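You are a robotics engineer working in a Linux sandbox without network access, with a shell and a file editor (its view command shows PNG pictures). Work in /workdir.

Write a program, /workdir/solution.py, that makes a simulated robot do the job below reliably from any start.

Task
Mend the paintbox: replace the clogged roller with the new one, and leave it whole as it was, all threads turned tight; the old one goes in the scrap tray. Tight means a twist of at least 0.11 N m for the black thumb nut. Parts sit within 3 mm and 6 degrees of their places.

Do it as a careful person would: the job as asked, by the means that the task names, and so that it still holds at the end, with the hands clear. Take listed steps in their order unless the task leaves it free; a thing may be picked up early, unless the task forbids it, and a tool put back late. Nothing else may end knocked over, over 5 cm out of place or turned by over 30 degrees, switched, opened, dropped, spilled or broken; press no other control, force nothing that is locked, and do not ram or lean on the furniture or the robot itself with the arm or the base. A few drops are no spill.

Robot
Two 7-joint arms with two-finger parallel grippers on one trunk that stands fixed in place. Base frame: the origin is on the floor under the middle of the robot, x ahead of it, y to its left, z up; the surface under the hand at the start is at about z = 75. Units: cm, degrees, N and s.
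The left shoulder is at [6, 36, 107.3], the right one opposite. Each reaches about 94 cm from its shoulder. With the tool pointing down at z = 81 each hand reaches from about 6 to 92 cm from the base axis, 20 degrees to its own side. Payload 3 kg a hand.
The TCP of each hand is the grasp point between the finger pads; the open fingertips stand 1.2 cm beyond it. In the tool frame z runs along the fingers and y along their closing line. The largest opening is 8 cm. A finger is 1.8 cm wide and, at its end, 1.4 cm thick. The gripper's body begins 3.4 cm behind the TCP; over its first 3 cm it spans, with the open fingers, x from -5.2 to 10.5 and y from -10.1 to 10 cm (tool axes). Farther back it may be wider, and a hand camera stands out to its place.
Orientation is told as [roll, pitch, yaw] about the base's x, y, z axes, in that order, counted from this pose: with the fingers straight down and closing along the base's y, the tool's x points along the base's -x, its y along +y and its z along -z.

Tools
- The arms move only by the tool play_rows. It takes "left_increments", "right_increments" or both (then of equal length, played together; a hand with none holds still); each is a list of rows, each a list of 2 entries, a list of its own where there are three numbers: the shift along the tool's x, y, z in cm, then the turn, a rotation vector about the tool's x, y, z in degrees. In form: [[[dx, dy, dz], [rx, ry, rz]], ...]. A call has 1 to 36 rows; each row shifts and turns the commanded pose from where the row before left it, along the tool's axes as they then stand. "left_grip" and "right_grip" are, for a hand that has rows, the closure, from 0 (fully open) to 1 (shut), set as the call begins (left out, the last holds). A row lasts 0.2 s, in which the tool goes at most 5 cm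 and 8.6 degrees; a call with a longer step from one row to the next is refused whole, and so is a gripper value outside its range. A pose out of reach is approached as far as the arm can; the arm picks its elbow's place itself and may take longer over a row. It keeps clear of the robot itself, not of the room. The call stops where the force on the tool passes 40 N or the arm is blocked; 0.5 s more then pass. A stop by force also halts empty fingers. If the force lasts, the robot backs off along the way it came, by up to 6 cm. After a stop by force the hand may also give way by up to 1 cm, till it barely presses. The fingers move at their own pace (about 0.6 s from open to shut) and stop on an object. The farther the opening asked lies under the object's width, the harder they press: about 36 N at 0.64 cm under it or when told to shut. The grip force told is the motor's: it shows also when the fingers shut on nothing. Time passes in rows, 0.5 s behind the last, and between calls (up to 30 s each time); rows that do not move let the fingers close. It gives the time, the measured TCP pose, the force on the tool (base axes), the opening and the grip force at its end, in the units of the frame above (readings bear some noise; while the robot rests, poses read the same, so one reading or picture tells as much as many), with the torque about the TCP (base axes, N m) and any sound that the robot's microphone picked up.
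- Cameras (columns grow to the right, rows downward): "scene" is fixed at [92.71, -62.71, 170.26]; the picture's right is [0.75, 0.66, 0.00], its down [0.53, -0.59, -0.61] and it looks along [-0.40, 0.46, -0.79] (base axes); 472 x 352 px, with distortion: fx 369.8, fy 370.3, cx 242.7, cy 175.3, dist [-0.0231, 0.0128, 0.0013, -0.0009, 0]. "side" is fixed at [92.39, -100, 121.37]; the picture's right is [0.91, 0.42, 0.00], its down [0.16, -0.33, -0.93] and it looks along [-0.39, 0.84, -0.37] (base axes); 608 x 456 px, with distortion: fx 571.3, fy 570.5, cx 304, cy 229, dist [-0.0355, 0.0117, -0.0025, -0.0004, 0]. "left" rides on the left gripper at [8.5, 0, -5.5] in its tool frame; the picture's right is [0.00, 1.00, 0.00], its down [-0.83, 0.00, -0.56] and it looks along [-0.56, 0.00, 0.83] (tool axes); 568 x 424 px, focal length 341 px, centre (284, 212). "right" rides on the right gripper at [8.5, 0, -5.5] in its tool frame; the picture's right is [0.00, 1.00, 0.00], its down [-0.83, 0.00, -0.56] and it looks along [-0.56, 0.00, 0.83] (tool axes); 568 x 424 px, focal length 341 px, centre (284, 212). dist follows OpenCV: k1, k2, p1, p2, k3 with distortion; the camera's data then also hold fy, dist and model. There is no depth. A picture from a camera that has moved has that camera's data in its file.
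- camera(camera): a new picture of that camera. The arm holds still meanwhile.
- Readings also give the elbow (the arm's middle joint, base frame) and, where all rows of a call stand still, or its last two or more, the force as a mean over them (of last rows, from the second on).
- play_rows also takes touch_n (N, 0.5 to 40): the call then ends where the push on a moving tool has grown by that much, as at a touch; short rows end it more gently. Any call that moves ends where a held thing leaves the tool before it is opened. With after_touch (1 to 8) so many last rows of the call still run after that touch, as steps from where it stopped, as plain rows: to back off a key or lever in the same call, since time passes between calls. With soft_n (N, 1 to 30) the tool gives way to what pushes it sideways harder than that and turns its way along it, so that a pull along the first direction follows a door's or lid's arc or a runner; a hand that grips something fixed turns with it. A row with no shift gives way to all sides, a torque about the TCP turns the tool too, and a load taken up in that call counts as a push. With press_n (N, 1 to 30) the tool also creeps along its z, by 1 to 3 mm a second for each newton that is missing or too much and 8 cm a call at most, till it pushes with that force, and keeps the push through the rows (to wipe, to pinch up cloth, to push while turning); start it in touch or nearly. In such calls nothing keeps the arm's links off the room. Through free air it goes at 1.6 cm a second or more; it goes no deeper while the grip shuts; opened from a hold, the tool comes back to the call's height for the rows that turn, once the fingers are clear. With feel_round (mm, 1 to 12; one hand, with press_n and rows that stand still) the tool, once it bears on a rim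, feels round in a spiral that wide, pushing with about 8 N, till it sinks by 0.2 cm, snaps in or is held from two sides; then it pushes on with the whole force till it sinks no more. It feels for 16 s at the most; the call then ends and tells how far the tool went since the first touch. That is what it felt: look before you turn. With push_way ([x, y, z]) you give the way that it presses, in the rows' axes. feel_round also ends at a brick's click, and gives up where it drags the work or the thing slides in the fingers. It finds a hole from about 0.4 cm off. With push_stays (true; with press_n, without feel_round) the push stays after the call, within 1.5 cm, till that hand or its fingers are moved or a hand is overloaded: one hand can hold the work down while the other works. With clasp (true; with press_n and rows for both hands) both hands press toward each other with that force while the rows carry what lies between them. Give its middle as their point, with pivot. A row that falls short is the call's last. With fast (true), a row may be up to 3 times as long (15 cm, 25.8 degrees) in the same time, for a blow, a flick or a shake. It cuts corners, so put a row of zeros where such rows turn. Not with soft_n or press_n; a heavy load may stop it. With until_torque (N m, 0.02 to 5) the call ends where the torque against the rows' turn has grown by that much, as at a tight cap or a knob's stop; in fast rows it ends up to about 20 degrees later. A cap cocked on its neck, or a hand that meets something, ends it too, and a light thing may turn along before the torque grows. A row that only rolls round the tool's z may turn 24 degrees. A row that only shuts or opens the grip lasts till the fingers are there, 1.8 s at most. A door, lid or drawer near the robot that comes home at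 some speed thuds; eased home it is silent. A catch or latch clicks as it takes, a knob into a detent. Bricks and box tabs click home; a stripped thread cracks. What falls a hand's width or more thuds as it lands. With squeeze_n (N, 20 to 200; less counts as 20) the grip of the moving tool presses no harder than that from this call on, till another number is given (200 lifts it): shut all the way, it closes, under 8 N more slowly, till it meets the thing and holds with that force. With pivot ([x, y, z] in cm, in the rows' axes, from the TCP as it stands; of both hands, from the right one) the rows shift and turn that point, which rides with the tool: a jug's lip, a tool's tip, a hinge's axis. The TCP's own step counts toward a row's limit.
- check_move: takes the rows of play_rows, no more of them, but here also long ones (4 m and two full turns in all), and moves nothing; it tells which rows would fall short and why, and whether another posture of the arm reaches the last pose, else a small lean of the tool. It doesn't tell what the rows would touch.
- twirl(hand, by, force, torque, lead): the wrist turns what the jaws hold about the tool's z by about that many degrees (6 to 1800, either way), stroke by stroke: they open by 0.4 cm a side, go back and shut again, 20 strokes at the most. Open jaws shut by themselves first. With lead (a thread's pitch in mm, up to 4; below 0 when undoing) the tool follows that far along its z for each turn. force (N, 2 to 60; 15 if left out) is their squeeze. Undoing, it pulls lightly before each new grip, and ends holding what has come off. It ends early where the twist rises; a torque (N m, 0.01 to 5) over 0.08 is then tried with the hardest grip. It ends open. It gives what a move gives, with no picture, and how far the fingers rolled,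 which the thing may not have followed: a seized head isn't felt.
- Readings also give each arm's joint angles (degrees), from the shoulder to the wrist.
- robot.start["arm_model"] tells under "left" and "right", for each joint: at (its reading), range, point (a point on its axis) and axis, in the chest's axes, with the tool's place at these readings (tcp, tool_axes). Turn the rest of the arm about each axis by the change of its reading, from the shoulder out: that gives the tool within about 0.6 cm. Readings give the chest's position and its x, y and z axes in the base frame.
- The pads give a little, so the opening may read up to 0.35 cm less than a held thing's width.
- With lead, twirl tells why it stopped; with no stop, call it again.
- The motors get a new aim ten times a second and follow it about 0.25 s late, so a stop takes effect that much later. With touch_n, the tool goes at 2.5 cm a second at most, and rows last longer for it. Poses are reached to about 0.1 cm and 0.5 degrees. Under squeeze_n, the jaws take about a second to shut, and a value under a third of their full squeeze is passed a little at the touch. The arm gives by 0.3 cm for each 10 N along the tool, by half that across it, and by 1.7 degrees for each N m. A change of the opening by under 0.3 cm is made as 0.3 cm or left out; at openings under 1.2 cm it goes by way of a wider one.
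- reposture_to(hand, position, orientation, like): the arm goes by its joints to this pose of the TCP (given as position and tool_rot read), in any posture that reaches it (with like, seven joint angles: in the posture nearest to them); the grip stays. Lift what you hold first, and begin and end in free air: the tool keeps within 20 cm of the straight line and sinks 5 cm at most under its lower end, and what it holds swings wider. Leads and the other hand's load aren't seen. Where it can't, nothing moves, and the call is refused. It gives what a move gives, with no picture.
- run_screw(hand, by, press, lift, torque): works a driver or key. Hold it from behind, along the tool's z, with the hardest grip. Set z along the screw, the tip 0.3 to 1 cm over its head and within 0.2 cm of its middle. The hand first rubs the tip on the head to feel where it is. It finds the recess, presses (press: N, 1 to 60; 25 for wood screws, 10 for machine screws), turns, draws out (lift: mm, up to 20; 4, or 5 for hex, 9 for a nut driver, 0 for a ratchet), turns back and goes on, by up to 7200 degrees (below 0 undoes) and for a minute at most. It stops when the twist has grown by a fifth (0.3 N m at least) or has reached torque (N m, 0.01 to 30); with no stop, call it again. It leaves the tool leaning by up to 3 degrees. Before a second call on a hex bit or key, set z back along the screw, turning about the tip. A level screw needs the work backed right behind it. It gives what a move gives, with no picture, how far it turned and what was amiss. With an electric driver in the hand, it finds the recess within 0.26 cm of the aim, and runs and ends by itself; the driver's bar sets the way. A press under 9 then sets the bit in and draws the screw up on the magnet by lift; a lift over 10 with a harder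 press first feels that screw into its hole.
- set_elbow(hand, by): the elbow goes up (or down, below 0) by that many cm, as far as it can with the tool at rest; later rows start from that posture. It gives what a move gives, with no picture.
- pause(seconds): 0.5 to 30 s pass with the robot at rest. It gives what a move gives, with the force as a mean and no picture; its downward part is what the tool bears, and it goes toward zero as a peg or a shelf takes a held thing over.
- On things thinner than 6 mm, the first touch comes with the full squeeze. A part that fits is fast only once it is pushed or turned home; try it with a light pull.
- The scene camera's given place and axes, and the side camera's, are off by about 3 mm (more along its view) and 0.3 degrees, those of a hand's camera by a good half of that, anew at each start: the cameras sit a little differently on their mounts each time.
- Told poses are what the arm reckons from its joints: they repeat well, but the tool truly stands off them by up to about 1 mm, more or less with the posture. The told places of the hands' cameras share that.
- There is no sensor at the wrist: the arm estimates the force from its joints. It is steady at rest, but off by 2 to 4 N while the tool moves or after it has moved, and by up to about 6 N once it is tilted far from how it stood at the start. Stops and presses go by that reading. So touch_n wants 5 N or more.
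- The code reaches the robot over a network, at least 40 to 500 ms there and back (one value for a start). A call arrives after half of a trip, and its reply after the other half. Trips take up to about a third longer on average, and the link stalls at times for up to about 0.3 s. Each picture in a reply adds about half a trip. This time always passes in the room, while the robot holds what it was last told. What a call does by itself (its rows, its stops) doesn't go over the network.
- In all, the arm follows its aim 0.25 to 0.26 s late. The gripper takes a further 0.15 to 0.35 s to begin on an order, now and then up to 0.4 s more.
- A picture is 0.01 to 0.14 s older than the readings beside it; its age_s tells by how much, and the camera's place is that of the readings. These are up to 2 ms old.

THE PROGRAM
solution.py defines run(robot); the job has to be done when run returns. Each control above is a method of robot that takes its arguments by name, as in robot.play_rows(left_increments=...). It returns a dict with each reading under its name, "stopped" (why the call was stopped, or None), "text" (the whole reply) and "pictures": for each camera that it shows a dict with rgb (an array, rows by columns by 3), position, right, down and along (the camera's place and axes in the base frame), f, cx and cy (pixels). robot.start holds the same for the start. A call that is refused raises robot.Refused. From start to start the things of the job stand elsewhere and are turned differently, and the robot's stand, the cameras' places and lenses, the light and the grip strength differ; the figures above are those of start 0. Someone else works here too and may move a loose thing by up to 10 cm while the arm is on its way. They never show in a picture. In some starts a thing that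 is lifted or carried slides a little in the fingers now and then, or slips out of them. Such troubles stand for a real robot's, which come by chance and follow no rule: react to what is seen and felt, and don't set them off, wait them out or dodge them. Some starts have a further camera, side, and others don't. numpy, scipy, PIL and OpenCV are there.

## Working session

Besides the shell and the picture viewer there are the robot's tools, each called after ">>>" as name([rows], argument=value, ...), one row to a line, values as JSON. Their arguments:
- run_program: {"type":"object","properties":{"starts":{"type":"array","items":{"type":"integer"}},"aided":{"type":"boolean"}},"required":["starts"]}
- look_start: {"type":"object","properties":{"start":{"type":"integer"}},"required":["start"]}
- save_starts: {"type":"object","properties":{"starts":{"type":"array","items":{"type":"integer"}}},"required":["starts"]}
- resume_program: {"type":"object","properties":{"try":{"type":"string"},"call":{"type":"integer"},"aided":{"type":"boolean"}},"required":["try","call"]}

Start 0 reads:
time: 0.0
left_position: [59.93, 34.19, 103.63]
left_tool_rot: [0.0, 0.0, 0.0]
left_force: [0.0, 0.0, 0.0]
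left_ft_torque: [0.0, 0.0, 0.0]
left_opening: 8.01
left_grasp_force: 0.1
left_joint angles: [2.0, 0.7, 0.0, 123.1, 0.0, 56.3, 2.0]
left_elbow: [14.6, 35.71, 138.79]
right_position: [47.63, -19.55, 105.1]
right_tool_rot: [0.0, 0.0, 0.0]
right_force: [0.0, 0.0, 0.0]
right_ft_torque: [0.0, 0.0, 0.0]
right_opening: 8.01
right_grasp_force: 0.0
right_joint angles: [11.8, -16.0, 9.4, 139.0, 3.1, 56.9, 19.1]
right_elbow: [4.8, -34.9, 139.89]
chest position: [-0.01, -0.01, 107.29]
chest axes: [[1.0, 0.0, 0.0], [0.0, 1.0, 0.0], [0.0, 0.0, 1.0]]
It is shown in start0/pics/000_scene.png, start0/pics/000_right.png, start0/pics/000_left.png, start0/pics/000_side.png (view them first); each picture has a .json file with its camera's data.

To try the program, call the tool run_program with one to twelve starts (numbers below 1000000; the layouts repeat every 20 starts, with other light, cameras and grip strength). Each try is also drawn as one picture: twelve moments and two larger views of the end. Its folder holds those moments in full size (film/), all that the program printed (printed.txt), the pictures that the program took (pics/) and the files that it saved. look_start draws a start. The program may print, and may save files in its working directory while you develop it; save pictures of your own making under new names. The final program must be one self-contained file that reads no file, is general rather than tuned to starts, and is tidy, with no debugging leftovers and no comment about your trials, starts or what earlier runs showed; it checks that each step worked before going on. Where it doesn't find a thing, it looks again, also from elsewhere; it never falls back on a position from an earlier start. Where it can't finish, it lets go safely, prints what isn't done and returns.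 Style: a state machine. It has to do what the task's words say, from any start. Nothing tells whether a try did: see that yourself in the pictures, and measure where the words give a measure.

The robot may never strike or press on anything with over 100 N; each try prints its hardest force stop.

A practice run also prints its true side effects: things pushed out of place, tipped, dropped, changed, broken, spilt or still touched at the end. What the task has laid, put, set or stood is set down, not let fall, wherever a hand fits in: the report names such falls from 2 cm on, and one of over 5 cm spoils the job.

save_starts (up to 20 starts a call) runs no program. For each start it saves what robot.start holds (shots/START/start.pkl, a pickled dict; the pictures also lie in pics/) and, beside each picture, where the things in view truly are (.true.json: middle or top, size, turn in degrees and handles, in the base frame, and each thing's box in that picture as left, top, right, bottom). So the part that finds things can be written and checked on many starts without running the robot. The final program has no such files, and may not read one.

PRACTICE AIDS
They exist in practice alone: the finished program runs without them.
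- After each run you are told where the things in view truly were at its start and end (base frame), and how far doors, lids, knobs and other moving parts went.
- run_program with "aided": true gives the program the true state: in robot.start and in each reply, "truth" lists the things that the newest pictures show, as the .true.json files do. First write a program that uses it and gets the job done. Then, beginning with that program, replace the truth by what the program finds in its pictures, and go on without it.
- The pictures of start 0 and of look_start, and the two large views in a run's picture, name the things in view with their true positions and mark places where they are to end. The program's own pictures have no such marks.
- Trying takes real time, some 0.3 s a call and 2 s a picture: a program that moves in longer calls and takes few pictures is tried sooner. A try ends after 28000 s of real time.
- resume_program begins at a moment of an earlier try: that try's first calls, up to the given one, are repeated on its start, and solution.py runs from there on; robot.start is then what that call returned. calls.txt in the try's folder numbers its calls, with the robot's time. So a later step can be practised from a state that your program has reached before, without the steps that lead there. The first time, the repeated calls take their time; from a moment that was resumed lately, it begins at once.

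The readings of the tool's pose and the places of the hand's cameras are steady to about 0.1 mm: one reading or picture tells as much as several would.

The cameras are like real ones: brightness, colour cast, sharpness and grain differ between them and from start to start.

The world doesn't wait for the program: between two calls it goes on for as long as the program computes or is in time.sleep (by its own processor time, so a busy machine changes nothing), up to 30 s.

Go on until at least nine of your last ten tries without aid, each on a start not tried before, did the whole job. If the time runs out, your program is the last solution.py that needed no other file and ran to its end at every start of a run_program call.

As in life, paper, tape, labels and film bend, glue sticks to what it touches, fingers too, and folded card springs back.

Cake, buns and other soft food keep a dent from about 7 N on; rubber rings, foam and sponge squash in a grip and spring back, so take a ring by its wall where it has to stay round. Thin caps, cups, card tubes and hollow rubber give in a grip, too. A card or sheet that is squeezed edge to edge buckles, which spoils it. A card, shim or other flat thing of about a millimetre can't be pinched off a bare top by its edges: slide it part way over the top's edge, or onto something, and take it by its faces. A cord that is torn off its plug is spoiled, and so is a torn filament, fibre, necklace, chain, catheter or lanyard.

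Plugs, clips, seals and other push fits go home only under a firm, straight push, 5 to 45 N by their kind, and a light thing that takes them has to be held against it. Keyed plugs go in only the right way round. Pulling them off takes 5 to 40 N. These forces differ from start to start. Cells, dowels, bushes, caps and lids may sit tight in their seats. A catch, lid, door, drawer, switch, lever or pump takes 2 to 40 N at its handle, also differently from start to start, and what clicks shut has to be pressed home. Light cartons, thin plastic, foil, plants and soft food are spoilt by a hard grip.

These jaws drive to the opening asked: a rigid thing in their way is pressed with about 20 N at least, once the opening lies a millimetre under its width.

```bash
cd /workdir; ls -laR . | head -50; cat start0/pics/*.json; nproc; free -g; python3 -c "import cv2, scipy, numpy; print(cv2.__version__, scipy.__version__, numpy.__version__)"
```

```text
.:
total 16
drwxr-xr-x  4 agent agent 4096 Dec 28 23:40 .
drwxr-xr-x 22 root  root  4096 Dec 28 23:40 ..
drwxr-xr-x  2 agent agent 4096 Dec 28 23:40 pics
drwxr-xr-x  3 agent agent 4096 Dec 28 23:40 start0

./pics:
total 8
drwxr-xr-x 2 agent agent 4096 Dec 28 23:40 .
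drwxr-xr-x 4 agent agent 4096 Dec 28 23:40 ..

./start0:
total 12
drwxr-xr-x 3 agent agent 4096 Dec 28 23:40 .
drwxr-xr-x 4 agent agent 4096 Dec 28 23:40 ..
drwxr-xr-x 2 agent agent 4096 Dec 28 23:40 pics

./start0/pics:
total 1456
drwxr-xr-x 2 agent agent   4096 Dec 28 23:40 .
drwxr-xr-x 3 agent agent   4096 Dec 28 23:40 ..
-rw-r--r-- 1 agent agent    194 Jan  1  1970 000_left.json
-rw-r--r-- 1 agent agent 337272 Jan  1  1970 000_left.png
-rw-r--r-- 1 agent agent    194 Jan  1  1970 000_right.json
-rw-r--r-- 1 agent agent 378407 Jan  1  1970 000_right.png
-rw-r--r-- 1 agent agent    275 Jan  1  1970 000_scene.json
-rw-r--r-- 1 agent agent 284531 Jan  1  1970 000_scene.png
-rw-r--r-- 1 agent agent    276 Jan  1  1970 000_side.json
-rw-r--r-- 1 agent agent 457607 Jan  1  1970 000_side.png
{"position": [51.45, 34.31, 109.12], "right": [-0.0026, 1.0, -0.0017], "down": [0.8265, 0.0031, 0.5629], "along": [0.5629, 0.0001, -0.8265], "f": 340.7, "cx": 284.0, "cy": 212.0, "age_s": 0.031}{"position": [39.09, -19.5, 110.66], "right": [-0.0015, 1.0, -0.0024], "down": [0.8269, 0.0027, 0.5623], "along": [0.5623, -0.0011, -0.8269], "f": 340.7, "cx": 284.0, "cy": 212.0, "age_s": 0.04}{"position": [92.71, -62.71, 170.26], "right": [0.7483, 0.6634, 0.0], "down": [0.5258, -0.5931, -0.6097], "along": [-0.4045, 0.4562, -0.7926], "f": 369.8, "cx": 242.7, "cy": 175.3, "fy": 370.3, "dist": [-0.0231, 0.0128, 0.0013, -0.0009, 0], "model": "radial", "age_s": 0.105}{"position": [92.39, -100.0, 121.37], "right": [0.9057, 0.4239, 0.0], "down": [0.1566, -0.3347, -0.9292], "along": [-0.3939, 0.8416, -0.3695], "f": 571.3, "cx": 304.0, "cy": 229.0, "fy": 570.5, "dist": [-0.0355, 0.0117, -0.0025, -0.0004, 0], "model": "radial", "age_s": 0.089}2
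               total        used        free      shared  buff/cache   available
Mem:               3           0           3           0           0           3
Swap:              0           0           0
4.12.0 1.16.1 2.3.5
```

View /workdir/start0/pics/000_scene.png

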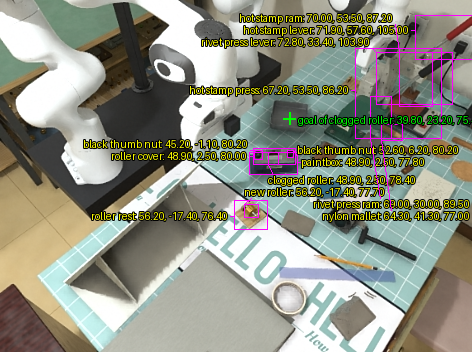

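View /workdir/start0/pics/000_right.png

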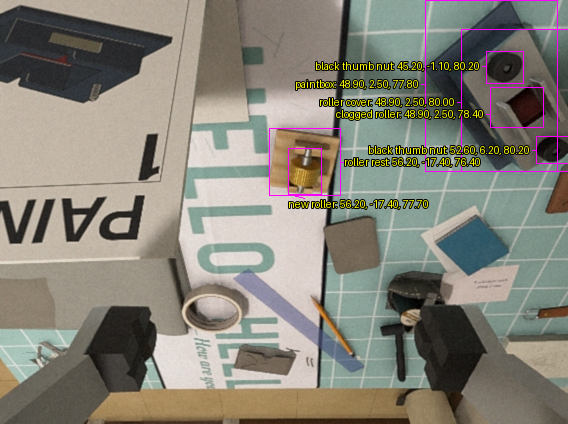

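View /workdir/start0/pics/000_left.png

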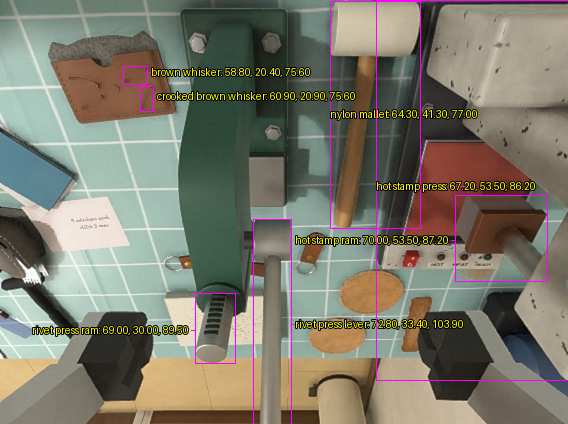

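View /workdir/start0/pics/000_side.png

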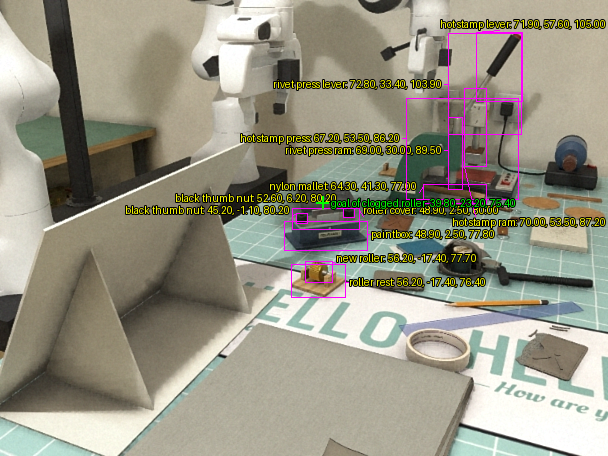

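>>> save_starts(starts=[0,1,2,3,4,5,6,7,8,9,10,11,12,13,14,15,16,17,18,19])

```text
shots/0: start.pkl, pics/000_scene.true.json, pics/000_right.true.json, pics/000_left.true.json, pics/000_side.true.json
shots/1: start.pkl, pics/000_scene.true.json, pics/000_right.true.json, pics/000_left.true.json, pics/000_side.true.json
shots/2: start.pkl, pics/000_scene.true.json, pics/000_right.true.json, pics/000_left.true.json, pics/000_side.true.json
shots/3: start.pkl, pics/000_scene.true.json, pics/000_right.true.json, pics/000_left.true.json, pics/000_side.true.json
shots/4: start.pkl, pics/000_scene.true.json, pics/000_right.true.json, pics/000_left.true.json, pics/000_side.true.json
shots/5: start.pkl, pics/000_scene.true.json, pics/000_right.true.json, pics/000_left.true.json, pics/000_side.true.json
shots/6: start.pkl, pics/000_scene.true.json, pics/000_right.true.json, pics/000_left.true.json, pics/000_side.true.json
shots/7: start.pkl, pics/000_scene.true.json, pics/000_right.true.json, pics/000_left.true.json, pics/000_side.true.json
shots/8: start.pkl, pics/000_scene.true.json, pics/000_right.true.json, pics/000_left.true.json, pics/000_side.true.json
shots/9: start.pkl, pics/000_scene.true.json, pics/000_right.true.json, pics/000_left.true.json, pics/000_side.true.json
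shots/10: start.pkl, pics/000_scene.true.json, pics/000_right.true.json, pics/000_left.true.json, pics/000_side.true.json
shots/11: start.pkl, pics/000_scene.true.json, pics/000_right.true.json, pics/000_left.true.json, pics/000_side.true.json
shots/12: start.pkl, pics/000_scene.true.json, pics/000_right.true.json, pics/000_left.true.json, pics/000_side.true.json
shots/13: start.pkl, pics/000_scene.true.json, pics/000_right.true.json, pics/000_left.true.json, pics/000_side.true.json
shots/14: start.pkl, pics/000_scene.true.json, pics/000_right.true.json, pics/000_left.true.json, pics/000_side.true.json
shots/15: start.pkl, pics/000_scene.true.json, pics/000_right.true.json, pics/000_left.true.json, pics/000_side.true.json
shots/16: start.pkl, pics/000_scene.true.json, pics/000_right.true.json, pics/000_left.true.json, pics/000_side.true.json
shots/17: start.pkl, pics/000_scene.true.json, pics/000_right.true.json, pics/000_left.true.json, pics/000_side.true.json
shots/18: start.pkl, pics/000_scene.true.json, pics/000_right.true.json, pics/000_left.true.json, pics/000_side.true.json
shots/19: start.pkl, pics/000_scene.true.json, pics/000_right.true.json, pics/000_left.true.json, pics/000_side.true.json
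```

```bash
cd /workdir; ls shots/0 shots/0/pics shots/1/pics; cat shots/0/pics/000_scene.true.json; echo; python3 -c "
import pickle
d=pickle.load(open('shots/0/start.pkl','rb'))
for k,v in d.items():
    if k=='pictures':
        for c,p in v.items(): print(c,{a:(b if a!='rgb' else b.shape) for a,b in p.items()})
    else: print(k,':',v)
"
```

```text
shots/0:
pics
start.pkl

shots/0/pics:
000_left.json
000_left.png
000_left.true.json
000_right.json
000_right.png
000_right.true.json
000_scene.json
000_scene.png
000_scene.true.json
000_side.json
000_side.png
000_side.true.json

shots/1/pics:
000_left.json
000_left.png
000_left.true.json
000_right.json
000_right.png
000_right.true.json
000_scene.json
000_scene.png
000_scene.true.json
000_side.json
000_side.png
000_side.true.json
{"time_s": 0.0, "things": [{"name": "paintbox", "centre": [48.9, 2.5, 77.8], "size": [15.6, 8.4, 5.6], "yaw": 44.0, "tilt": 0, "foot_top_z": [75.0, 80.6], "box": [249, 152, 297, 174]}, {"name": "new roller", "centre": [56.2, -17.4, 77.7], "size": [3.2, 5.4, 3.2], "yaw": 81.0, "tilt": 0, "foot_top_z": [76.1, 79.3], "box": [244, 204, 258, 217]}, {"name": "roller cover", "centre": [48.9, 2.5, 80.0], "size": [13.0, 5.6, 2.1], "yaw": 44.0, "tilt": 0, "foot_top_z": [79.0, 81.1], "box": [253, 148, 295, 164]}, {"name": "black thumb nut", "centre": [45.2, -1.1, 80.2], "size": [2.2, 2.2, 1.4], "yaw": 44.0, "tilt": 0, "foot_top_z": [79.5, 80.9], "box": [254, 150, 262, 159]}, {"name": "black thumb nut", "centre": [52.6, 6.2, 80.2], "size": [2.2, 2.2, 1.4], "yaw": 44.0, "tilt": 0, "foot_top_z": [79.5, 80.9], "box": [287, 150, 293, 157]}, {"name": "clogged roller", "centre": [48.9, 2.5, 78.4], "size": [3.2, 5.4, 3.2], "yaw": 44.0, "tilt": 0, "foot_top_z": [76.8, 80.0], "box": [268, 152, 278, 164]}, {"name":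 "scrap tin", "top": [39.8, 23.2, 75.4], "size": [12.4, 12.4], "yaw": -59.0}, {"name": "rivet press lever", "centre": [72.8, 33.4, 103.9], "handles": [[76.6, 33.4, 110.9]], "moves": "turns", "axis": [0.0, 1.0, 0.0], "pivot": [66.0, 33.4, 91.0], "now": -0.0, "shut_open": [0.0, 55.0], "box": [376, 52, 452, 104]}, {"name": "rivet press ram", "centre": [69.0, 30.0, 89.5], "moves": "slides", "axis": [0.0, 0.0, -1.0], "now": -0.0, "shut_open": [0.0, 2.6], "box": [370, 96, 391, 138]}, {"name": "hot stamp lever", "centre": [71.9, 57.6, 105.0], "handles": [[74.7, 57.6, 110.3]], "moves": "turns", "axis": [0.0, 1.0, 0.0], "pivot": [66.5, 57.6, 94.8], "now": -0.0, "shut_open": [0.0, 55.0], "box": [415, 15, 478, 59]}, {"name": "hot stamp ram", "centre": [70.0, 53.5, 87.2], "moves": "slides", "axis": [0.0, 0.0, -1.0], "now": -0.0, "shut_open": [0.0, 2.6], "box": [399, 52, 432, 106]}, {"name": "nylon mallet", "centre": [64.3, 41.3, 77.0], "size": [22.6, 6.4, 4.0], "yaw": -1.0, "tilt": 0, "foot_top_z": [75.0, 79.0], "box": [381, 124, 402, 140]}, {"name": "hot stamp press", "centre": [67.2, 53.5, 86.2], "size": [15.0, 28.5, 22.5], "yaw": 90.0, "tilt": 0, "foot_top_z": [75.0, 97.5], "box": [355, 48, 441, 138]}, {"name": "roller rest", "centre": [56.2, -17.4, 76.4], "size": [7.0, 7.0, 2.8], "yaw": 81.0, "tilt": 0, "foot_top_z": [75.0, 77.8], "box": [234, 200, 267, 229]}, {"name": "crooked brown whisker", "centre": [60.9, 20.9, 75.6], "size": [2.6, 0.5, 0.3], "yaw": 144.0, "tilt": 0, "foot_top_z": [75.4, 75.8]}, {"name": "brown whisker", "centre": [58.8, 20.4, 75.6], "size": [2.6, 0.5, 0.3], "yaw": -62.0, "tilt": 0, "foot_top_z": [75.4, 75.8]}]}
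stopped : None
text : time: 0.0
left_position: [59.93, 34.19, 103.63]
left_tool_rot: [0.0, 0.0, 0.0]
left_force: [0.0, 0.0, 0.0]
left_ft_torque: [0.0, 0.0, 0.0]
left_opening: 8.01
left_grasp_force: 0.1
left_joint angles: [2.0, 0.7, 0.0, 123.1, 0.0, 56.3, 2.0]
left_elbow: [14.6, 35.71, 138.79]
right_position: [47.63, -19.55, 105.1]
right_tool_rot: [0.0, 0.0, 0.0]
right_force: [0.0, 0.0, 0.0]
right_ft_torque: [0.0, 0.0, 0.0]
right_opening: 8.01
right_grasp_force: 0.0
right_joint angles: [11.8, -16.0, 9.4, 139.0, 3.1, 56.9, 19.1]
right_elbow: [4.8, -34.9, 139.89]
chest position: [-0.01, -0.01, 107.29]
chest axes: [[1.0, 0.0, 0.0], [0.0, 1.0, 0.0], [0.0, 0.0, 1.0]]
time : 0.0
left_position : [59.93, 34.19, 103.63]
left_tool_rot : [0.0, 0.0, 0.0]
left_force : [0.0, 0.0, 0.0]
left_ft_torque : [0.0, 0.0, 0.0]
left_opening : 8.01
left_grasp_force : 0.1
left_joint angles : [2.0, 0.7, 0.0, 123.1, 0.0, 56.3, 2.0]
left_elbow : [14.6, 35.71, 138.79]
right_position : [47.63, -19.55, 105.1]
right_tool_rot : [0.0, 0.0, 0.0]
right_force : [0.0, 0.0, 0.0]
right_ft_torque : [0.0, 0.0, 0.0]
right_opening : 8.01
right_grasp_force : 0.0
right_joint angles : [11.8, -16.0, 9.4, 139.0, 3.1, 56.9, 19.1]
right_elbow : [4.8, -34.9, 139.89]
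chest position : [-0.01, -0.01, 107.29]
chest axes : [[1.0, 0.0, 0.0], [0.0, 1.0, 0.0], [0.0, 0.0, 1.0]]
scene {'position': array([ 92.71, -62.71, 170.26]), 'right': array([0.7483, 0.6634, 0.    ]), 'down': array([ 0.5258, -0.5931, -0.6097]), 'along': array([-0.4045,  0.4562, -0.7926]), 'f': 369.8, 'cx': 242.7, 'cy': 175.3, 'fy': 370.3, 'dist': array([-0.0231,  0.0128,  0.0013, -0.0009,  0.    ]), 'model': 'radial', 'age_s': 0.105, 'rgb': (352, 472, 3)}
right {'position': array([ 39.09, -19.5 , 110.66]), 'right': array([-0.0015,  1.    , -0.0024]), 'down': array([0.8269, 0.0027, 0.5623]), 'along': array([ 0.5623, -0.0011, -0.8269]), 'f': 340.7, 'cx': 284.0, 'cy': 212.0, 'age_s': 0.04, 'rgb': (424, 568, 3)}
left {'position': array([ 51.45,  34.31, 109.12]), 'right': array([-0.0026,  1.    , -0.0017]), 'down': array([0.8265, 0.0031, 0.5629]), 'along': array([ 5.629e-01,  1.000e-04, -8.265e-01]), 'f': 340.7, 'cx': 284.0, 'cy': 212.0, 'age_s': 0.031, 'rgb': (424, 568, 3)}
side {'position': array([  92.39, -100.  ,  121.37]), 'right': array([0.9057, 0.4239, 0.    ]), 'down': array([ 0.1566, -0.3347, -0.9292]), 'along': array([-0.3939,  0.8416, -0.3695]), 'f': 571.3, 'cx': 304.0, 'cy': 229.0, 'fy': 570.5, 'dist': array([-0.0355,  0.0117, -0.0025, -0.0004,  0.    ]), 'model': 'radial', 'age_s': 0.089, 'rgb': (456, 608, 3)}
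arm_model : {'left': {'at': [1.95, 0.69, -0.03, 123.05, -0.02, 56.25, 1.96], 'range': [[-164.0, 164.0], [-99.0, 99.0], [-164.0, 164.0], [6.0, 174.0], [-164.0, 164.0], [-33.0, 179.0], [-209.0, 119.0]], 'point': [[6.0, 36.0, 0.0], [6.0, 36.0, 0.0], [6.38, 35.99, 31.6], [14.62, 35.71, 31.5], [51.12, 34.49, 17.03], [51.12, 34.49, 17.03], [59.91, 34.2, 6.33]], 'axis': [[0.0, 0.0, -1.0], [0.0341, 0.9994, 0.0], [-0.012, 0.0004, -0.9999], [0.0335, 0.9994, 0.0], [-0.8311, 0.0278, 0.5554], [0.0337, 0.9994, 0.0004], [-0.0002, -0.0003, 1.0]], 'slides': [False, False, False, False, False, False, False], 'tcp': [59.92, 34.2, -3.67], 'tool_axes': [[-1.0, -0.0006, -0.0002], [-0.0006, 1.0, 0.0003], [0.0002, 0.0003, -1.0]]}, 'right': {'at': [11.81, -16.02, 9.37, 139.03, 3.07, 56.86, 19.14], 'range': [[-164.0, 164.0], [-99.0, 99.0], [-164.0, 164.0], [6.0, 174.0], [-164.0, 164.0], [-33.0, 179.0], [-209.0, 119.0]], 'point': [[6.0, -36.0, 0.0], [6.0, -36.0, 0.0], [-2.53, -37.78, 30.37], [4.85, -34.87, 32.62], [39.33, -22.44, 18.5], [39.33, -22.44, 18.5], [47.64, -19.56, 7.79]], 'axis': [[0.0, 0.0, 1.0], [-0.2046, 0.9788, 0.0], [-0.2701, -0.0565, 0.9612], [-0.355, 0.9338, -0.0449], [0.7907, 0.2743, -0.5473], [-0.3278, 0.9447, -0.0001], [-0.0006, -0.0003, -1.0]], 'slides': [False, False, False, False, False, False, False], 'tcp': [47.63, -19.56, -2.21], 'tool_axes': [[-1.0, 0.0002, 0.0006], [0.0002, 1.0, -0.0003], [-0.0006, -0.0003, -1.0]]}}
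```

```bash
cd /workdir; mkdir -p tmp; cat > tmp/sum.py <<'E'
import json,pickle,glob
for s in range(20):
    d=pickle.load(open(f'shots/{s}/start.pkl','rb'))
    th={}
    for c in ['scene','right','left','side']:
        try: j=json.load(open(f'shots/{s}/pics/000_{c}.true.json'))
        except: continue
        for t in j['things']:
            th.setdefault(t['name'],t)
    print(s,list(d['pictures'].keys()),'L',d['left_position'],d['left_tool_rot'],'R',d['right_position'],d['right_tool_rot'], d['chest position'], d['pictures']['scene']['position'], d['pictures']['scene']['rgb'].shape,d['pictures']['scene']['f'])
    for n in ['paintbox','roller cover','black thumb nut','clogged roller','new roller','roller rest','scrap tin']:
        t=th.get(n)
        print('    ',n,t and (t.get('centre',t.get('top')),t['size'],t['yaw'],t.get('foot_top_z')))
    print('    others',[n for n in th if n not in ['paintbox','roller cover','black thumb nut','clogged roller','new roller','roller rest','scrap tin']])
E
python3 tmp/sum.py
```

```text
0 ['scene', 'right', 'left', 'side'] L [59.93, 34.19, 103.63] [0.0, 0.0, 0.0] R [47.63, -19.55, 105.1] [0.0, 0.0, 0.0] [-0.01, -0.01, 107.29] [ 92.71 -62.71 170.26] (352, 472, 3) 369.8
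     paintbox ([48.9, 2.5, 77.8], [15.6, 8.4, 5.6], 44.0, [75.0, 80.6])
     roller cover ([48.9, 2.5, 80.0], [13.0, 5.6, 2.1], 44.0, [79.0, 81.1])
     black thumb nut ([45.2, -1.1, 80.2], [2.2, 2.2, 1.4], 44.0, [79.5, 80.9])
     clogged roller ([48.9, 2.5, 78.4], [3.2, 5.4, 3.2], 44.0, [76.8, 80.0])
     new roller ([56.2, -17.4, 77.7], [3.2, 5.4, 3.2], 81.0, [76.1, 79.3])
     roller rest ([56.2, -17.4, 76.4], [7.0, 7.0, 2.8], 81.0, [75.0, 77.8])
     scrap tin ([39.8, 23.2, 75.4], [12.4, 12.4], -59.0, None)
    others ['rivet press lever', 'rivet press ram', 'hot stamp lever', 'hot stamp ram', 'nylon mallet', 'hot stamp press', 'crooked brown whisker', 'brown whisker']
1 ['scene', 'right', 'left', 'side'] L [53.54, 43.32, 105.24] [0.0, 0.0, 0.0] R [63.1, -13.6, 106.55] [0.0, 0.0, 0.0] [-0.01, -0.02, 107.31] [ -9.23   1.17 150.43] (352, 472, 3) 187.6
     paintbox ([35.5, 9.0, 77.8], [15.6, 8.4, 5.6], 72.0, [75.0, 80.6])
     roller cover ([35.5, 9.0, 80.0], [13.0, 5.6, 2.1], 72.0, [79.0, 81.1])
     black thumb nut ([33.9, 4.1, 80.2], [2.2, 2.2, 1.4], 72.0, [79.5, 80.9])
     clogged roller ([35.5, 9.0, 78.4], [3.2, 5.4, 3.2], 72.0, [76.8, 80.0])
     new roller ([55.7, -1.5, 77.7], [3.2, 5.4, 3.2], 95.0, [76.1, 79.3])
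     roller rest ([55.7, -1.5, 76.4], [7.0, 7.0, 2.8], 95.0, [75.0, 77.8])
     scrap tin ([41.9, 29.9, 75.4], [12.4, 12.4], -85.0, None)
    others ['rivet press lever', 'rivet press ram', 'nylon mallet', 'hot stamp lever', 'hot stamp ram', 'hot stamp press', 'brown whisker', 'crooked brown whisker']
2 ['scene', 'right', 'left', 'side'] L [53.88, 32.89, 108.92] [0.0, 0.0, 0.0] R [49.95, -18.51, 101.08] [0.0, 0.0, 0.0] [-0.0, 0.0, 107.31] [105.83 -74.82 143.15] (352, 472, 3) 434.6
     paintbox ([47.2, 4.0, 77.8], [15.6, 8.4, 5.6], 101.0, [75.0, 80.6])
     roller cover ([47.2, 4.0, 80.0], [13.0, 5.6, 2.1], 101.0, [79.0, 81.1])
     black thumb nut ([48.2, -1.1, 80.2], [2.2, 2.2, 1.4], 101.0, [79.5, 80.9])
     clogged roller ([47.2, 4.0, 78.4], [3.2, 5.4, 3.2], 101.0, [76.8, 80.0])
     new roller ([52.8, -11.7, 77.7], [3.2, 5.4, 3.2], 90.0, [76.1, 79.3])
     roller rest ([52.8, -11.7, 76.4], [7.0, 7.0, 2.8], 90.0, [75.0, 77.8])
     scrap tin ([35.2, 23.3, 75.4], [12.4, 12.4], -102.0, None)
    others ['rivet press lever', 'rivet press ram', 'leaflet', 'leather patch', 'brown whisker']
3 ['scene', 'right', 'left', 'side'] L [65.54, 13.98, 105.92] [0.0, 0.0, 0.1] R [47.25, -29.76, 104.64] [0.0, 0.1, 0.2] [-0.0, -0.01, 107.31] [ 97.32 -82.88 158.36] (352, 472, 3) 406.2
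     paintbox ([44.7, -5.4, 77.8], [15.6, 8.4, 5.6], 78.0, [75.0, 80.6])
     roller cover ([44.7, -5.4, 80.0], [13.0, 5.6, 2.1], 78.0, [79.0, 81.1])
     black thumb nut ([43.7, -10.5, 80.2], [2.2, 2.2, 1.4], 78.0, [79.5, 80.9])
     clogged roller ([44.7, -5.4, 78.4], [3.2, 5.4, 3.2], 78.0, [76.8, 80.0])
     new roller ([56.6, -15.7, 77.7], [3.2, 5.4, 3.2], 69.0, [76.1, 79.3])
     roller rest None
     scrap tin ([44.7, 14.5, 75.4], [12.4, 12.4], -76.0, None)
    others ['rivet press lever', 'rivet press ram', 'crooked brown whisker', 'brown whisker', 'brown nose', 'leaflet', 'brown cat holder']
4 ['scene', 'right', 'left', 'side'] L [51.24, 15.45, 102.05] [0.0, 0.0, 0.0] R [53.63, -41.2, 109.89] [0.0, 0.0, 0.1] [0.01, 0.0, 107.29] [123.68  27.05 157.  ] (352, 472, 3) 465.1
     paintbox ([58.6, -9.8, 77.8], [15.6, 8.4, 5.6], 66.0, [75.0, 80.6])
     roller cover ([58.6, -9.8, 80.0], [13.0, 5.6, 2.1], 66.0, [79.0, 81.1])
     black thumb nut ([56.5, -14.6, 80.2], [2.2, 2.2, 1.4], 66.0, [79.5, 80.9])
     clogged roller ([58.6, -9.8, 78.4], [3.2, 5.4, 3.2], 66.0, [76.8, 80.0])
     new roller ([66.6, -28.2, 77.7], [3.2, 5.4, 3.2], 101.0, [76.1, 79.3])
     roller rest None
     scrap tin ([48.5, 13.6, 75.4], [12.4, 12.4], -98.0, None)
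    others ['scrap tray', 'leaflet', 'rivet press ram', 'brown whisker', 'rivet press lever', 'crooked brown whisker', 'brown nose', 'brown cat holder']
5 ['scene', 'right', 'left', 'side'] L [59.88, 24.36, 100.74] [0.0, 0.0, -0.2] R [47.15, -21.72, 105.03] [0.0, 0.0, 0.0] [0.01, -0.01, 107.32] [ -3.97 -68.67 147.6 ] (352, 472, 3) 431.8
     paintbox ([52.9, 1.9, 77.8], [15.6, 8.4, 5.6], 95.0, [75.0, 80.6])
     roller cover ([52.9, 1.9, 80.0], [13.0, 5.6, 2.1], 95.0, [79.0, 81.1])
     black thumb nut ([53.4, -3.3, 80.2], [2.2, 2.2, 1.4], 95.0, [79.5, 80.9])
     clogged roller ([52.9, 1.9, 78.4], [3.2, 5.4, 3.2], 95.0, [76.8, 80.0])
     new roller ([64.0, -10.8, 77.7], [3.2, 5.4, 3.2], 102.0, [76.1, 79.3])
     roller rest None
     scrap tin ([49.6, 24.3, 75.4], [12.4, 12.4], -70.0, None)
    others ['rivet press ram', 'brown whisker', 'rivet press lever', 'scrap tray', 'brown nose', 'brown cat holder', 'crooked brown whisker']
6 ['scene', 'right', 'left', 'side'] L [56.1, 36.43, 102.42] [0.0, -0.1, 0.0] R [65.29, -13.19, 109.85] [0.0, -0.1, 0.0] [-0.02, 0.0, 107.29] [120.06  49.58 156.19] (352, 472, 3) 465.1
     paintbox ([50.4, 5.0, 77.8], [15.6, 8.4, 5.6], 61.0, [75.0, 80.6])
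     roller cover ([50.4, 5.0, 80.0], [13.0, 5.6, 2.1], 61.0, [79.0, 81.1])
     black thumb nut ([47.8, 0.5, 80.2], [2.2, 2.2, 1.4], 61.0, [79.5, 80.9])
     clogged roller ([50.4, 5.0, 78.4], [3.2, 5.4, 3.2], 61.0, [76.8, 80.0])
     new roller ([64.1, 1.2, 77.7], [3.2, 5.4, 3.2], 65.0, [76.1, 79.3])
     roller rest None
     scrap tin ([49.0, 33.2, 75.4], [12.4, 12.4], -64.0, None)
    others ['rivet press ram', 'rivet press lever', 'scrap tray', 'brown whisker', 'crooked brown whisker', 'brown nose', 'brown cat holder']
7 ['scene', 'right', 'left', 'side'] L [56.75, 34.1, 103.96] [0.2, -0.3, 0.0] R [59.21, -22.98, 104.76] [0.0, 0.0, 0.1] [0.0, 0.01, 107.29] [117.5  -56.58 167.53] (352, 472, 3) 427.4
     paintbox ([63.5, 1.5, 77.8], [15.6, 8.4, 5.6], 93.0, [75.0, 80.6])
     roller cover ([63.5, 1.5, 80.0], [13.0, 5.6, 2.1], 93.0, [79.0, 81.1])
     black thumb nut ([63.8, -3.7, 80.2], [2.2, 2.2, 1.4], 93.0, [79.5, 80.9])
     clogged roller ([63.5, 1.5, 78.4], [3.2, 5.4, 3.2], 93.0, [76.8, 80.0])
     new roller ([68.7, -12.2, 77.7], [3.2, 5.4, 3.2], 80.0, [76.1, 79.3])
     roller rest ([68.7, -12.2, 76.4], [7.0, 7.0, 2.8], 80.0, [75.0, 77.8])
     scrap tin ([58.4, 26.8, 75.4], [12.4, 12.4], -107.0, None)
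    others ['scrap tray', 'leaflet', 'rivet press lever', 'rivet press ram', 'nylon mallet', 'brown whisker', 'hot stamp press', 'drying rest']
8 ['scene', 'right', 'left', 'side'] L [62.38, 15.22, 106.59] [0.0, 0.2, 0.1] R [39.82, -27.8, 100.54] [0.1, 0.1, -0.1] [0.01, -0.02, 107.28] [115.46 -71.29 164.87] (352, 472, 3) 436.0
     paintbox ([63.9, -11.5, 77.8], [15.6, 8.4, 5.6], 109.0, [75.0, 80.6])
     roller cover ([63.9, -11.5, 80.0], [13.0, 5.6, 2.1], 109.0, [79.0, 81.1])
     black thumb nut ([65.5, -16.4, 80.2], [2.2, 2.2, 1.4], 109.0, [79.5, 80.9])
     clogged roller ([63.9, -11.5, 78.4], [3.2, 5.4, 3.2], 109.0, [76.8, 80.0])
     new roller ([67.4, -26.1, 77.7], [3.2, 5.4, 3.2], 85.0, [76.1, 79.3])
     roller rest None
     scrap tin ([48.9, 10.7, 75.4], [12.4, 12.4], -129.0, None)
    others ['rivet press lever', 'rivet press ram', 'brown whisker', 'crooked brown whisker', 'brown nose', 'brown cat holder', 'leaflet']
9 ['scene', 'right', 'left', 'side'] L [49.72, 35.82, 109.39] [0.0, 0.0, 0.0] R [67.33, -12.75, 106.65] [0.0, 0.0, 0.0] [0.01, -0.0, 107.29] [ -5.77   6.84 166.09] (352, 472, 3) 465.1
     paintbox ([53.0, 13.2, 77.8], [15.6, 8.4, 5.6], 86.0, [75.0, 80.6])
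     roller cover ([53.0, 13.2, 80.0], [13.0, 5.6, 2.1], 86.0, [79.0, 81.1])
     black thumb nut ([52.6, 8.0, 80.2], [2.2, 2.2, 1.4], 86.0, [79.5, 80.9])
     clogged roller ([53.0, 13.2, 78.4], [3.2, 5.4, 3.2], 86.0, [76.8, 80.0])
     new roller ([59.3, -0.8, 77.7], [3.2, 5.4, 3.2], 76.0, [76.1, 79.3])
     roller rest ([59.3, -0.8, 76.4], [7.0, 7.0, 2.8], 76.0, [75.0, 77.8])
     scrap tin ([44.2, 32.5, 75.4], [12.4, 12.4], -83.0, None)
    others ['rivet press lever', 'rivet press ram', 'leather patch', 'scrap tray']
10 ['scene', 'right', 'left', 'side'] L [65.7, 19.41, 101.96] [0.1, 0.2, -0.1] R [58.96, -36.98, 102.39] [0.0, 0.0, 0.1] [-0.0, 0.01, 107.32] [  5.3   18.73 164.37] (352, 472, 3) 360.0
     paintbox ([55.8, -4.1, 77.8], [15.6, 8.4, 5.6], 79.0, [75.0, 80.6])
     roller cover ([55.8, -4.1, 80.0], [13.0, 5.6, 2.1], 79.0, [79.0, 81.1])
     black thumb nut ([54.8, -9.2, 80.2], [2.2, 2.2, 1.4], 79.0, [79.5, 80.9])
     clogged roller ([55.8, -4.1, 78.4], [3.2, 5.4, 3.2], 79.0, [76.8, 80.0])
     new roller ([51.4, -18.4, 77.7], [3.2, 5.4, 3.2], 98.0, [76.1, 79.3])
     roller rest None
     scrap tin ([35.5, 9.1, 75.4], [12.4, 12.4], -101.0, None)
    others ['rivet press lever', 'rivet press ram', 'crooked brown whisker', 'brown whisker', 'brown nose', 'brown cat holder', 'leaflet']
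11 ['scene', 'right', 'left', 'side'] L [60.4, 15.02, 101.96] [0.0, 0.0, -0.1] R [50.99, -45.39, 103.51] [0.0, 0.1, 0.0] [0.01, -0.02, 107.29] [107.08 -83.76 166.41] (352, 472, 3) 400.4
     paintbox ([57.4, -17.8, 77.8], [15.6, 8.4, 5.6], 107.0, [75.0, 80.6])
     roller cover ([57.4, -17.8, 80.0], [13.0, 5.6, 2.1], 107.0, [79.0, 81.1])
     black thumb nut ([58.9, -22.8, 80.2], [2.2, 2.2, 1.4], 107.0, [79.5, 80.9])
     clogged roller ([57.4, -17.8, 78.4], [3.2, 5.4, 3.2], 107.0, [76.8, 80.0])
     new roller ([71.1, -20.3, 77.7], [3.2, 5.4, 3.2], 79.0, [76.1, 79.3])
     roller rest None
     scrap tin ([58.9, 14.8, 75.4], [12.4, 12.4], -83.0, None)
    others ['leaflet', 'scrap tray', 'rivet press ram', 'rivet press lever', 'brown whisker', 'crooked brown whisker', 'brown nose', 'brown cat holder']
12 ['scene', 'right', 'left', 'side'] L [48.87, 34.15, 105.04] [0.0, 0.0, 0.0] R [60.5, -10.6, 110.08] [0.1, 0.0, 0.0] [-0.01, -0.01, 107.29] [ -9.23   1.38 150.47] (352, 472, 3) 210.2
     paintbox ([39.2, 6.6, 77.8], [15.6, 8.4, 5.6], 116.0, [75.0, 80.6])
     roller cover ([39.2, 6.6, 80.0], [13.0, 5.6, 2.1], 116.0, [79.0, 81.1])
     black thumb nut ([41.6, 1.9, 80.2], [2.2, 2.2, 1.4], 116.0, [79.5, 80.9])
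     clogged roller ([39.2, 6.6, 78.4], [3.2, 5.4, 3.2], 116.0, [76.8, 80.0])
     new roller ([54.2, -3.9, 77.7], [3.2, 5.4, 3.2], 99.0, [76.1, 79.3])
     roller rest None
     scrap tin ([39.8, 28.8, 75.4], [12.4, 12.4], -116.0, None)
    others ['rivet press lever', 'rivet press ram', 'scrap tray', 'brown whisker', 'nylon mallet', 'crooked brown whisker', 'brown nose', 'brown cat holder']
13 ['scene', 'right', 'left', 'side'] L [59.8, 19.47, 103.37] [0.0, 0.0, 0.0] R [56.57, -39.69, 106.02] [0.0, 0.0, 0.0] [0.0, 0.01, 107.3] [106.68 -87.26 147.39] (352, 472, 3) 450.9
     paintbox ([51.7, -6.8, 77.8], [15.6, 8.4, 5.6], 134.0, [75.0, 80.6])
     roller cover ([51.7, -6.8, 80.0], [13.0, 5.6, 2.1], 134.0, [79.0, 81.1])
     black thumb nut ([55.3, -10.6, 80.2], [2.2, 2.2, 1.4], 134.0, [79.5, 80.9])
     clogged roller ([51.7, -6.8, 78.4], [3.2, 5.4, 3.2], 134.0, [76.8, 80.0])
     new roller ([61.0, -20.9, 77.7], [3.2, 5.4, 3.2], 95.0, [76.1, 79.3])
     roller rest None
     scrap tin ([49.0, 12.3, 75.4], [12.4, 12.4], -76.0, None)
    others ['rivet press lever', 'rivet press ram', 'leaflet', 'brown whisker', 'crooked brown whisker', 'brown nose', 'brown cat holder']
14 ['scene', 'right', 'left', 'side'] L [55.46, 31.61, 109.55] [0.0, -0.1, 0.1] R [54.32, -23.37, 108.1] [0.0, 0.0, 0.0] [0.01, -0.0, 107.3] [115.24  52.05 152.24] (352, 472, 3) 465.1
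     paintbox ([54.5, 3.0, 77.8], [15.6, 8.4, 5.6], 57.0, [75.0, 80.6])
     roller cover ([54.5, 3.0, 80.0], [13.0, 5.6, 2.1], 57.0, [79.0, 81.1])
     black thumb nut ([51.7, -1.4, 80.2], [2.2, 2.2, 1.4], 57.0, [79.5, 80.9])
     clogged roller ([54.5, 3.0, 78.4], [3.2, 5.4, 3.2], 57.0, [76.8, 80.0])
     new roller ([62.3, -13.2, 77.7], [3.2, 5.4, 3.2], 112.0, [76.1, 79.3])
     roller rest ([62.3, -13.2, 76.4], [7.0, 7.0, 2.8], 112.0, [75.0, 77.8])
     scrap tin ([47.4, 30.0, 75.4], [12.4, 12.4], -92.0, None)
    others ['rivet press lever', 'rivet press ram', 'leaflet', 'scrap tray', 'brown whisker', 'crooked brown whisker', 'brown nose', 'brown cat holder']
15 ['scene', 'right', 'left', 'side'] L [43.38, 30.75, 108.19] [0.0, 0.0, 0.0] R [45.89, -15.73, 100.25] [0.0, 0.0, 0.0] [-0.01, -0.01, 107.31] [ 110.07 -102.83  173.57] (352, 472, 3) 465.1
     paintbox ([48.7, 7.1, 77.8], [15.6, 8.4, 5.6], 47.0, [75.0, 80.6])
     roller cover ([48.7, 7.1, 80.0], [13.0, 5.6, 2.1], 47.0, [79.0, 81.1])
     black thumb nut ([45.1, 3.3, 80.2], [2.2, 2.2, 1.4], 47.0, [79.5, 80.9])
     clogged roller ([48.7, 7.1, 78.4], [3.2, 5.4, 3.2], 47.0, [76.8, 80.0])
     new roller ([51.7, -11.1, 77.7], [3.2, 5.4, 3.2], 52.0, [76.1, 79.3])
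     roller rest ([51.7, -11.1, 76.4], [7.0, 7.0, 2.8], 52.0, [75.0, 77.8])
     scrap tin ([41.4, 28.0, 75.4], [12.4, 12.4], -62.0, None)
    others ['rivet press lever', 'leaflet', 'rivet press ram', 'scrap tray', 'leather patch']
16 ['scene', 'right', 'left', 'side'] L [51.68, 18.59, 100.38] [0.0, 0.0, 0.0] R [46.35, -30.05, 109.0] [0.0, 0.0, 0.1] [-0.01, -0.01, 107.29] [145.33 -95.39 156.97] (352, 472, 3) 465.1
     paintbox ([40.5, -6.1, 77.8], [15.6, 8.4, 5.6], 131.0, [75.0, 80.6])
     roller cover ([40.5, -6.1, 80.0], [13.0, 5.6, 2.1], 131.0, [79.0, 81.1])
     black thumb nut ([43.9, -10.0, 80.2], [2.2, 2.2, 1.4], 131.0, [79.5, 80.9])
     clogged roller ([40.5, -6.1, 78.4], [3.2, 5.4, 3.2], 131.0, [76.8, 80.0])
     new roller ([57.6, -22.0, 77.7], [3.2, 5.4, 3.2], 82.0, [76.1, 79.3])
     roller rest None
     scrap tin ([45.3, 11.1, 75.4], [12.4, 12.4], -89.0, None)
    others ['rivet press ram', 'rivet press lever', 'scrap tray', 'brown whisker', 'crooked brown whisker', 'nylon mallet', 'brown nose', 'brown cat holder']
17 ['scene', 'right', 'left', 'side'] L [59.87, 22.09, 103.46] [0.0, 0.0, 0.0] R [60.78, -28.98, 99.9] [0.0, 0.0, -0.1] [-0.01, -0.01, 107.3] [114.68 -68.19 159.51] (352, 472, 3) 422.5
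     paintbox ([44.4, -1.6, 77.8], [15.6, 8.4, 5.6], 104.0, [75.0, 80.6])
     roller cover ([44.4, -1.6, 80.0], [13.0, 5.6, 2.1], 104.0, [79.0, 81.1])
     black thumb nut ([45.7, -6.6, 80.2], [2.2, 2.2, 1.4], 104.0, [79.5, 80.9])
     clogged roller ([44.4, -1.6, 78.4], [3.2, 5.4, 3.2], 104.0, [76.8, 80.0])
     new roller ([57.7, -17.5, 77.7], [3.2, 5.4, 3.2], 81.0, [76.1, 79.3])
     roller rest ([57.7, -17.5, 76.4], [7.0, 7.0, 2.8], 81.0, [75.0, 77.8])
     scrap tin ([44.1, 19.9, 75.4], [12.4, 12.4], -77.0, None)
    others ['rivet press lever', 'rivet press ram', 'crooked brown whisker', 'brown whisker', 'leather patch']
18 ['scene', 'right', 'left', 'side'] L [52.91, 30.19, 109.02] [0.0, 0.0, 0.1] R [55.24, -20.98, 107.93] [0.0, 0.0, 0.0] [0.01, 0.0, 107.31] [ 98.2  -69.33 161.94] (352, 472, 3) 378.8
     paintbox ([55.4, 4.7, 77.8], [15.6, 8.4, 5.6], 54.0, [75.0, 80.6])
     roller cover ([55.4, 4.7, 80.0], [13.0, 5.6, 2.1], 54.0, [79.0, 81.1])
     black thumb nut ([52.3, 0.5, 80.2], [2.2, 2.2, 1.4], 54.0, [79.5, 80.9])
     clogged roller ([55.4, 4.7, 78.4], [3.2, 5.4, 3.2], 54.0, [76.8, 80.0])
     new roller ([59.6, -10.0, 77.7], [3.2, 5.4, 3.2], 75.0, [76.1, 79.3])
     roller rest ([59.6, -10.0, 76.4], [7.0, 7.0, 2.8], 75.0, [75.0, 77.8])
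     scrap tin ([40.2, 24.5, 75.4], [12.4, 12.4], -81.0, None)
    others ['rivet press lever', 'rivet press ram', 'leaflet', 'brown whisker', 'scrap tray', 'crooked brown whisker', 'brown nose', 'brown cat holder']
19 ['scene', 'right', 'left', 'side'] L [57.8, 16.33, 102.15] [0.0, 0.0, 0.0] R [41.27, -25.49, 101.56] [0.0, 0.0, 0.0] [0.01, -0.02, 107.31] [ 112.62 -105.09  179.04] (352, 472, 3) 465.1
     paintbox ([51.3, -3.8, 77.8], [15.6, 8.4, 5.6], 113.0, [75.0, 80.6])
     roller cover ([51.3, -3.8, 80.0], [13.0, 5.6, 2.1], 113.0, [79.0, 81.1])
     black thumb nut ([53.4, -8.6, 80.2], [2.2, 2.2, 1.4], 113.0, [79.5, 80.9])
     clogged roller ([51.3, -3.8, 78.4], [3.2, 5.4, 3.2], 113.0, [76.8, 80.0])
     new roller ([53.7, -18.8, 77.7], [3.2, 5.4, 3.2], 68.0, [76.1, 79.3])
     roller rest ([53.7, -18.8, 76.4], [7.0, 7.0, 2.8], 68.0, [75.0, 77.8])
     scrap tin ([41.1, 18.3, 75.4], [12.4, 12.4], -76.0, None)
    others ['rivet press ram', 'rivet press lever', 'brown whisker', 'crooked brown whisker', 'brown nose', 'brown cat holder']
```

```bash
cd /workdir; cat > tmp/mont.py <<'E'
import cv2,numpy as np,sys
def mont(files,out,cols,scale=1):
    ims=[cv2.imread(f) for f in files]
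    h=max(i.shape[0] for i in ims);w=max(i.shape[1] for i in ims)
    rows=(len(ims)+cols-1)//cols
    M=np.zeros((rows*h,cols*w,3),np.uint8)
    for k,i in enumerate(ims):
        M[(k//cols)*h:(k//cols)*h+i.shape[0],(k%cols)*w:(k%cols)*w+i.shape[1]]=i
    if scale!=1: M=cv2.resize(M,None,fx=scale,fy=scale,interpolation=cv2.INTER_CUBIC)
    cv2.imwrite(out,M)
if __name__=='__main__':
    mont(sys.argv[4:],sys.argv[1],int(sys.argv[2]),float(sys.argv[3]))
E
python3 tmp/mont.py tmp/a.png 3 1 shots/{0,1,2,3,4,5,6,7,8}/pics/000_scene.png; python3 tmp/mont.py tmp/b.png 3 1 shots/{0,1,2,3,4,5,6,7,8}/pics/000_right.png
```

```text
(no output)
```

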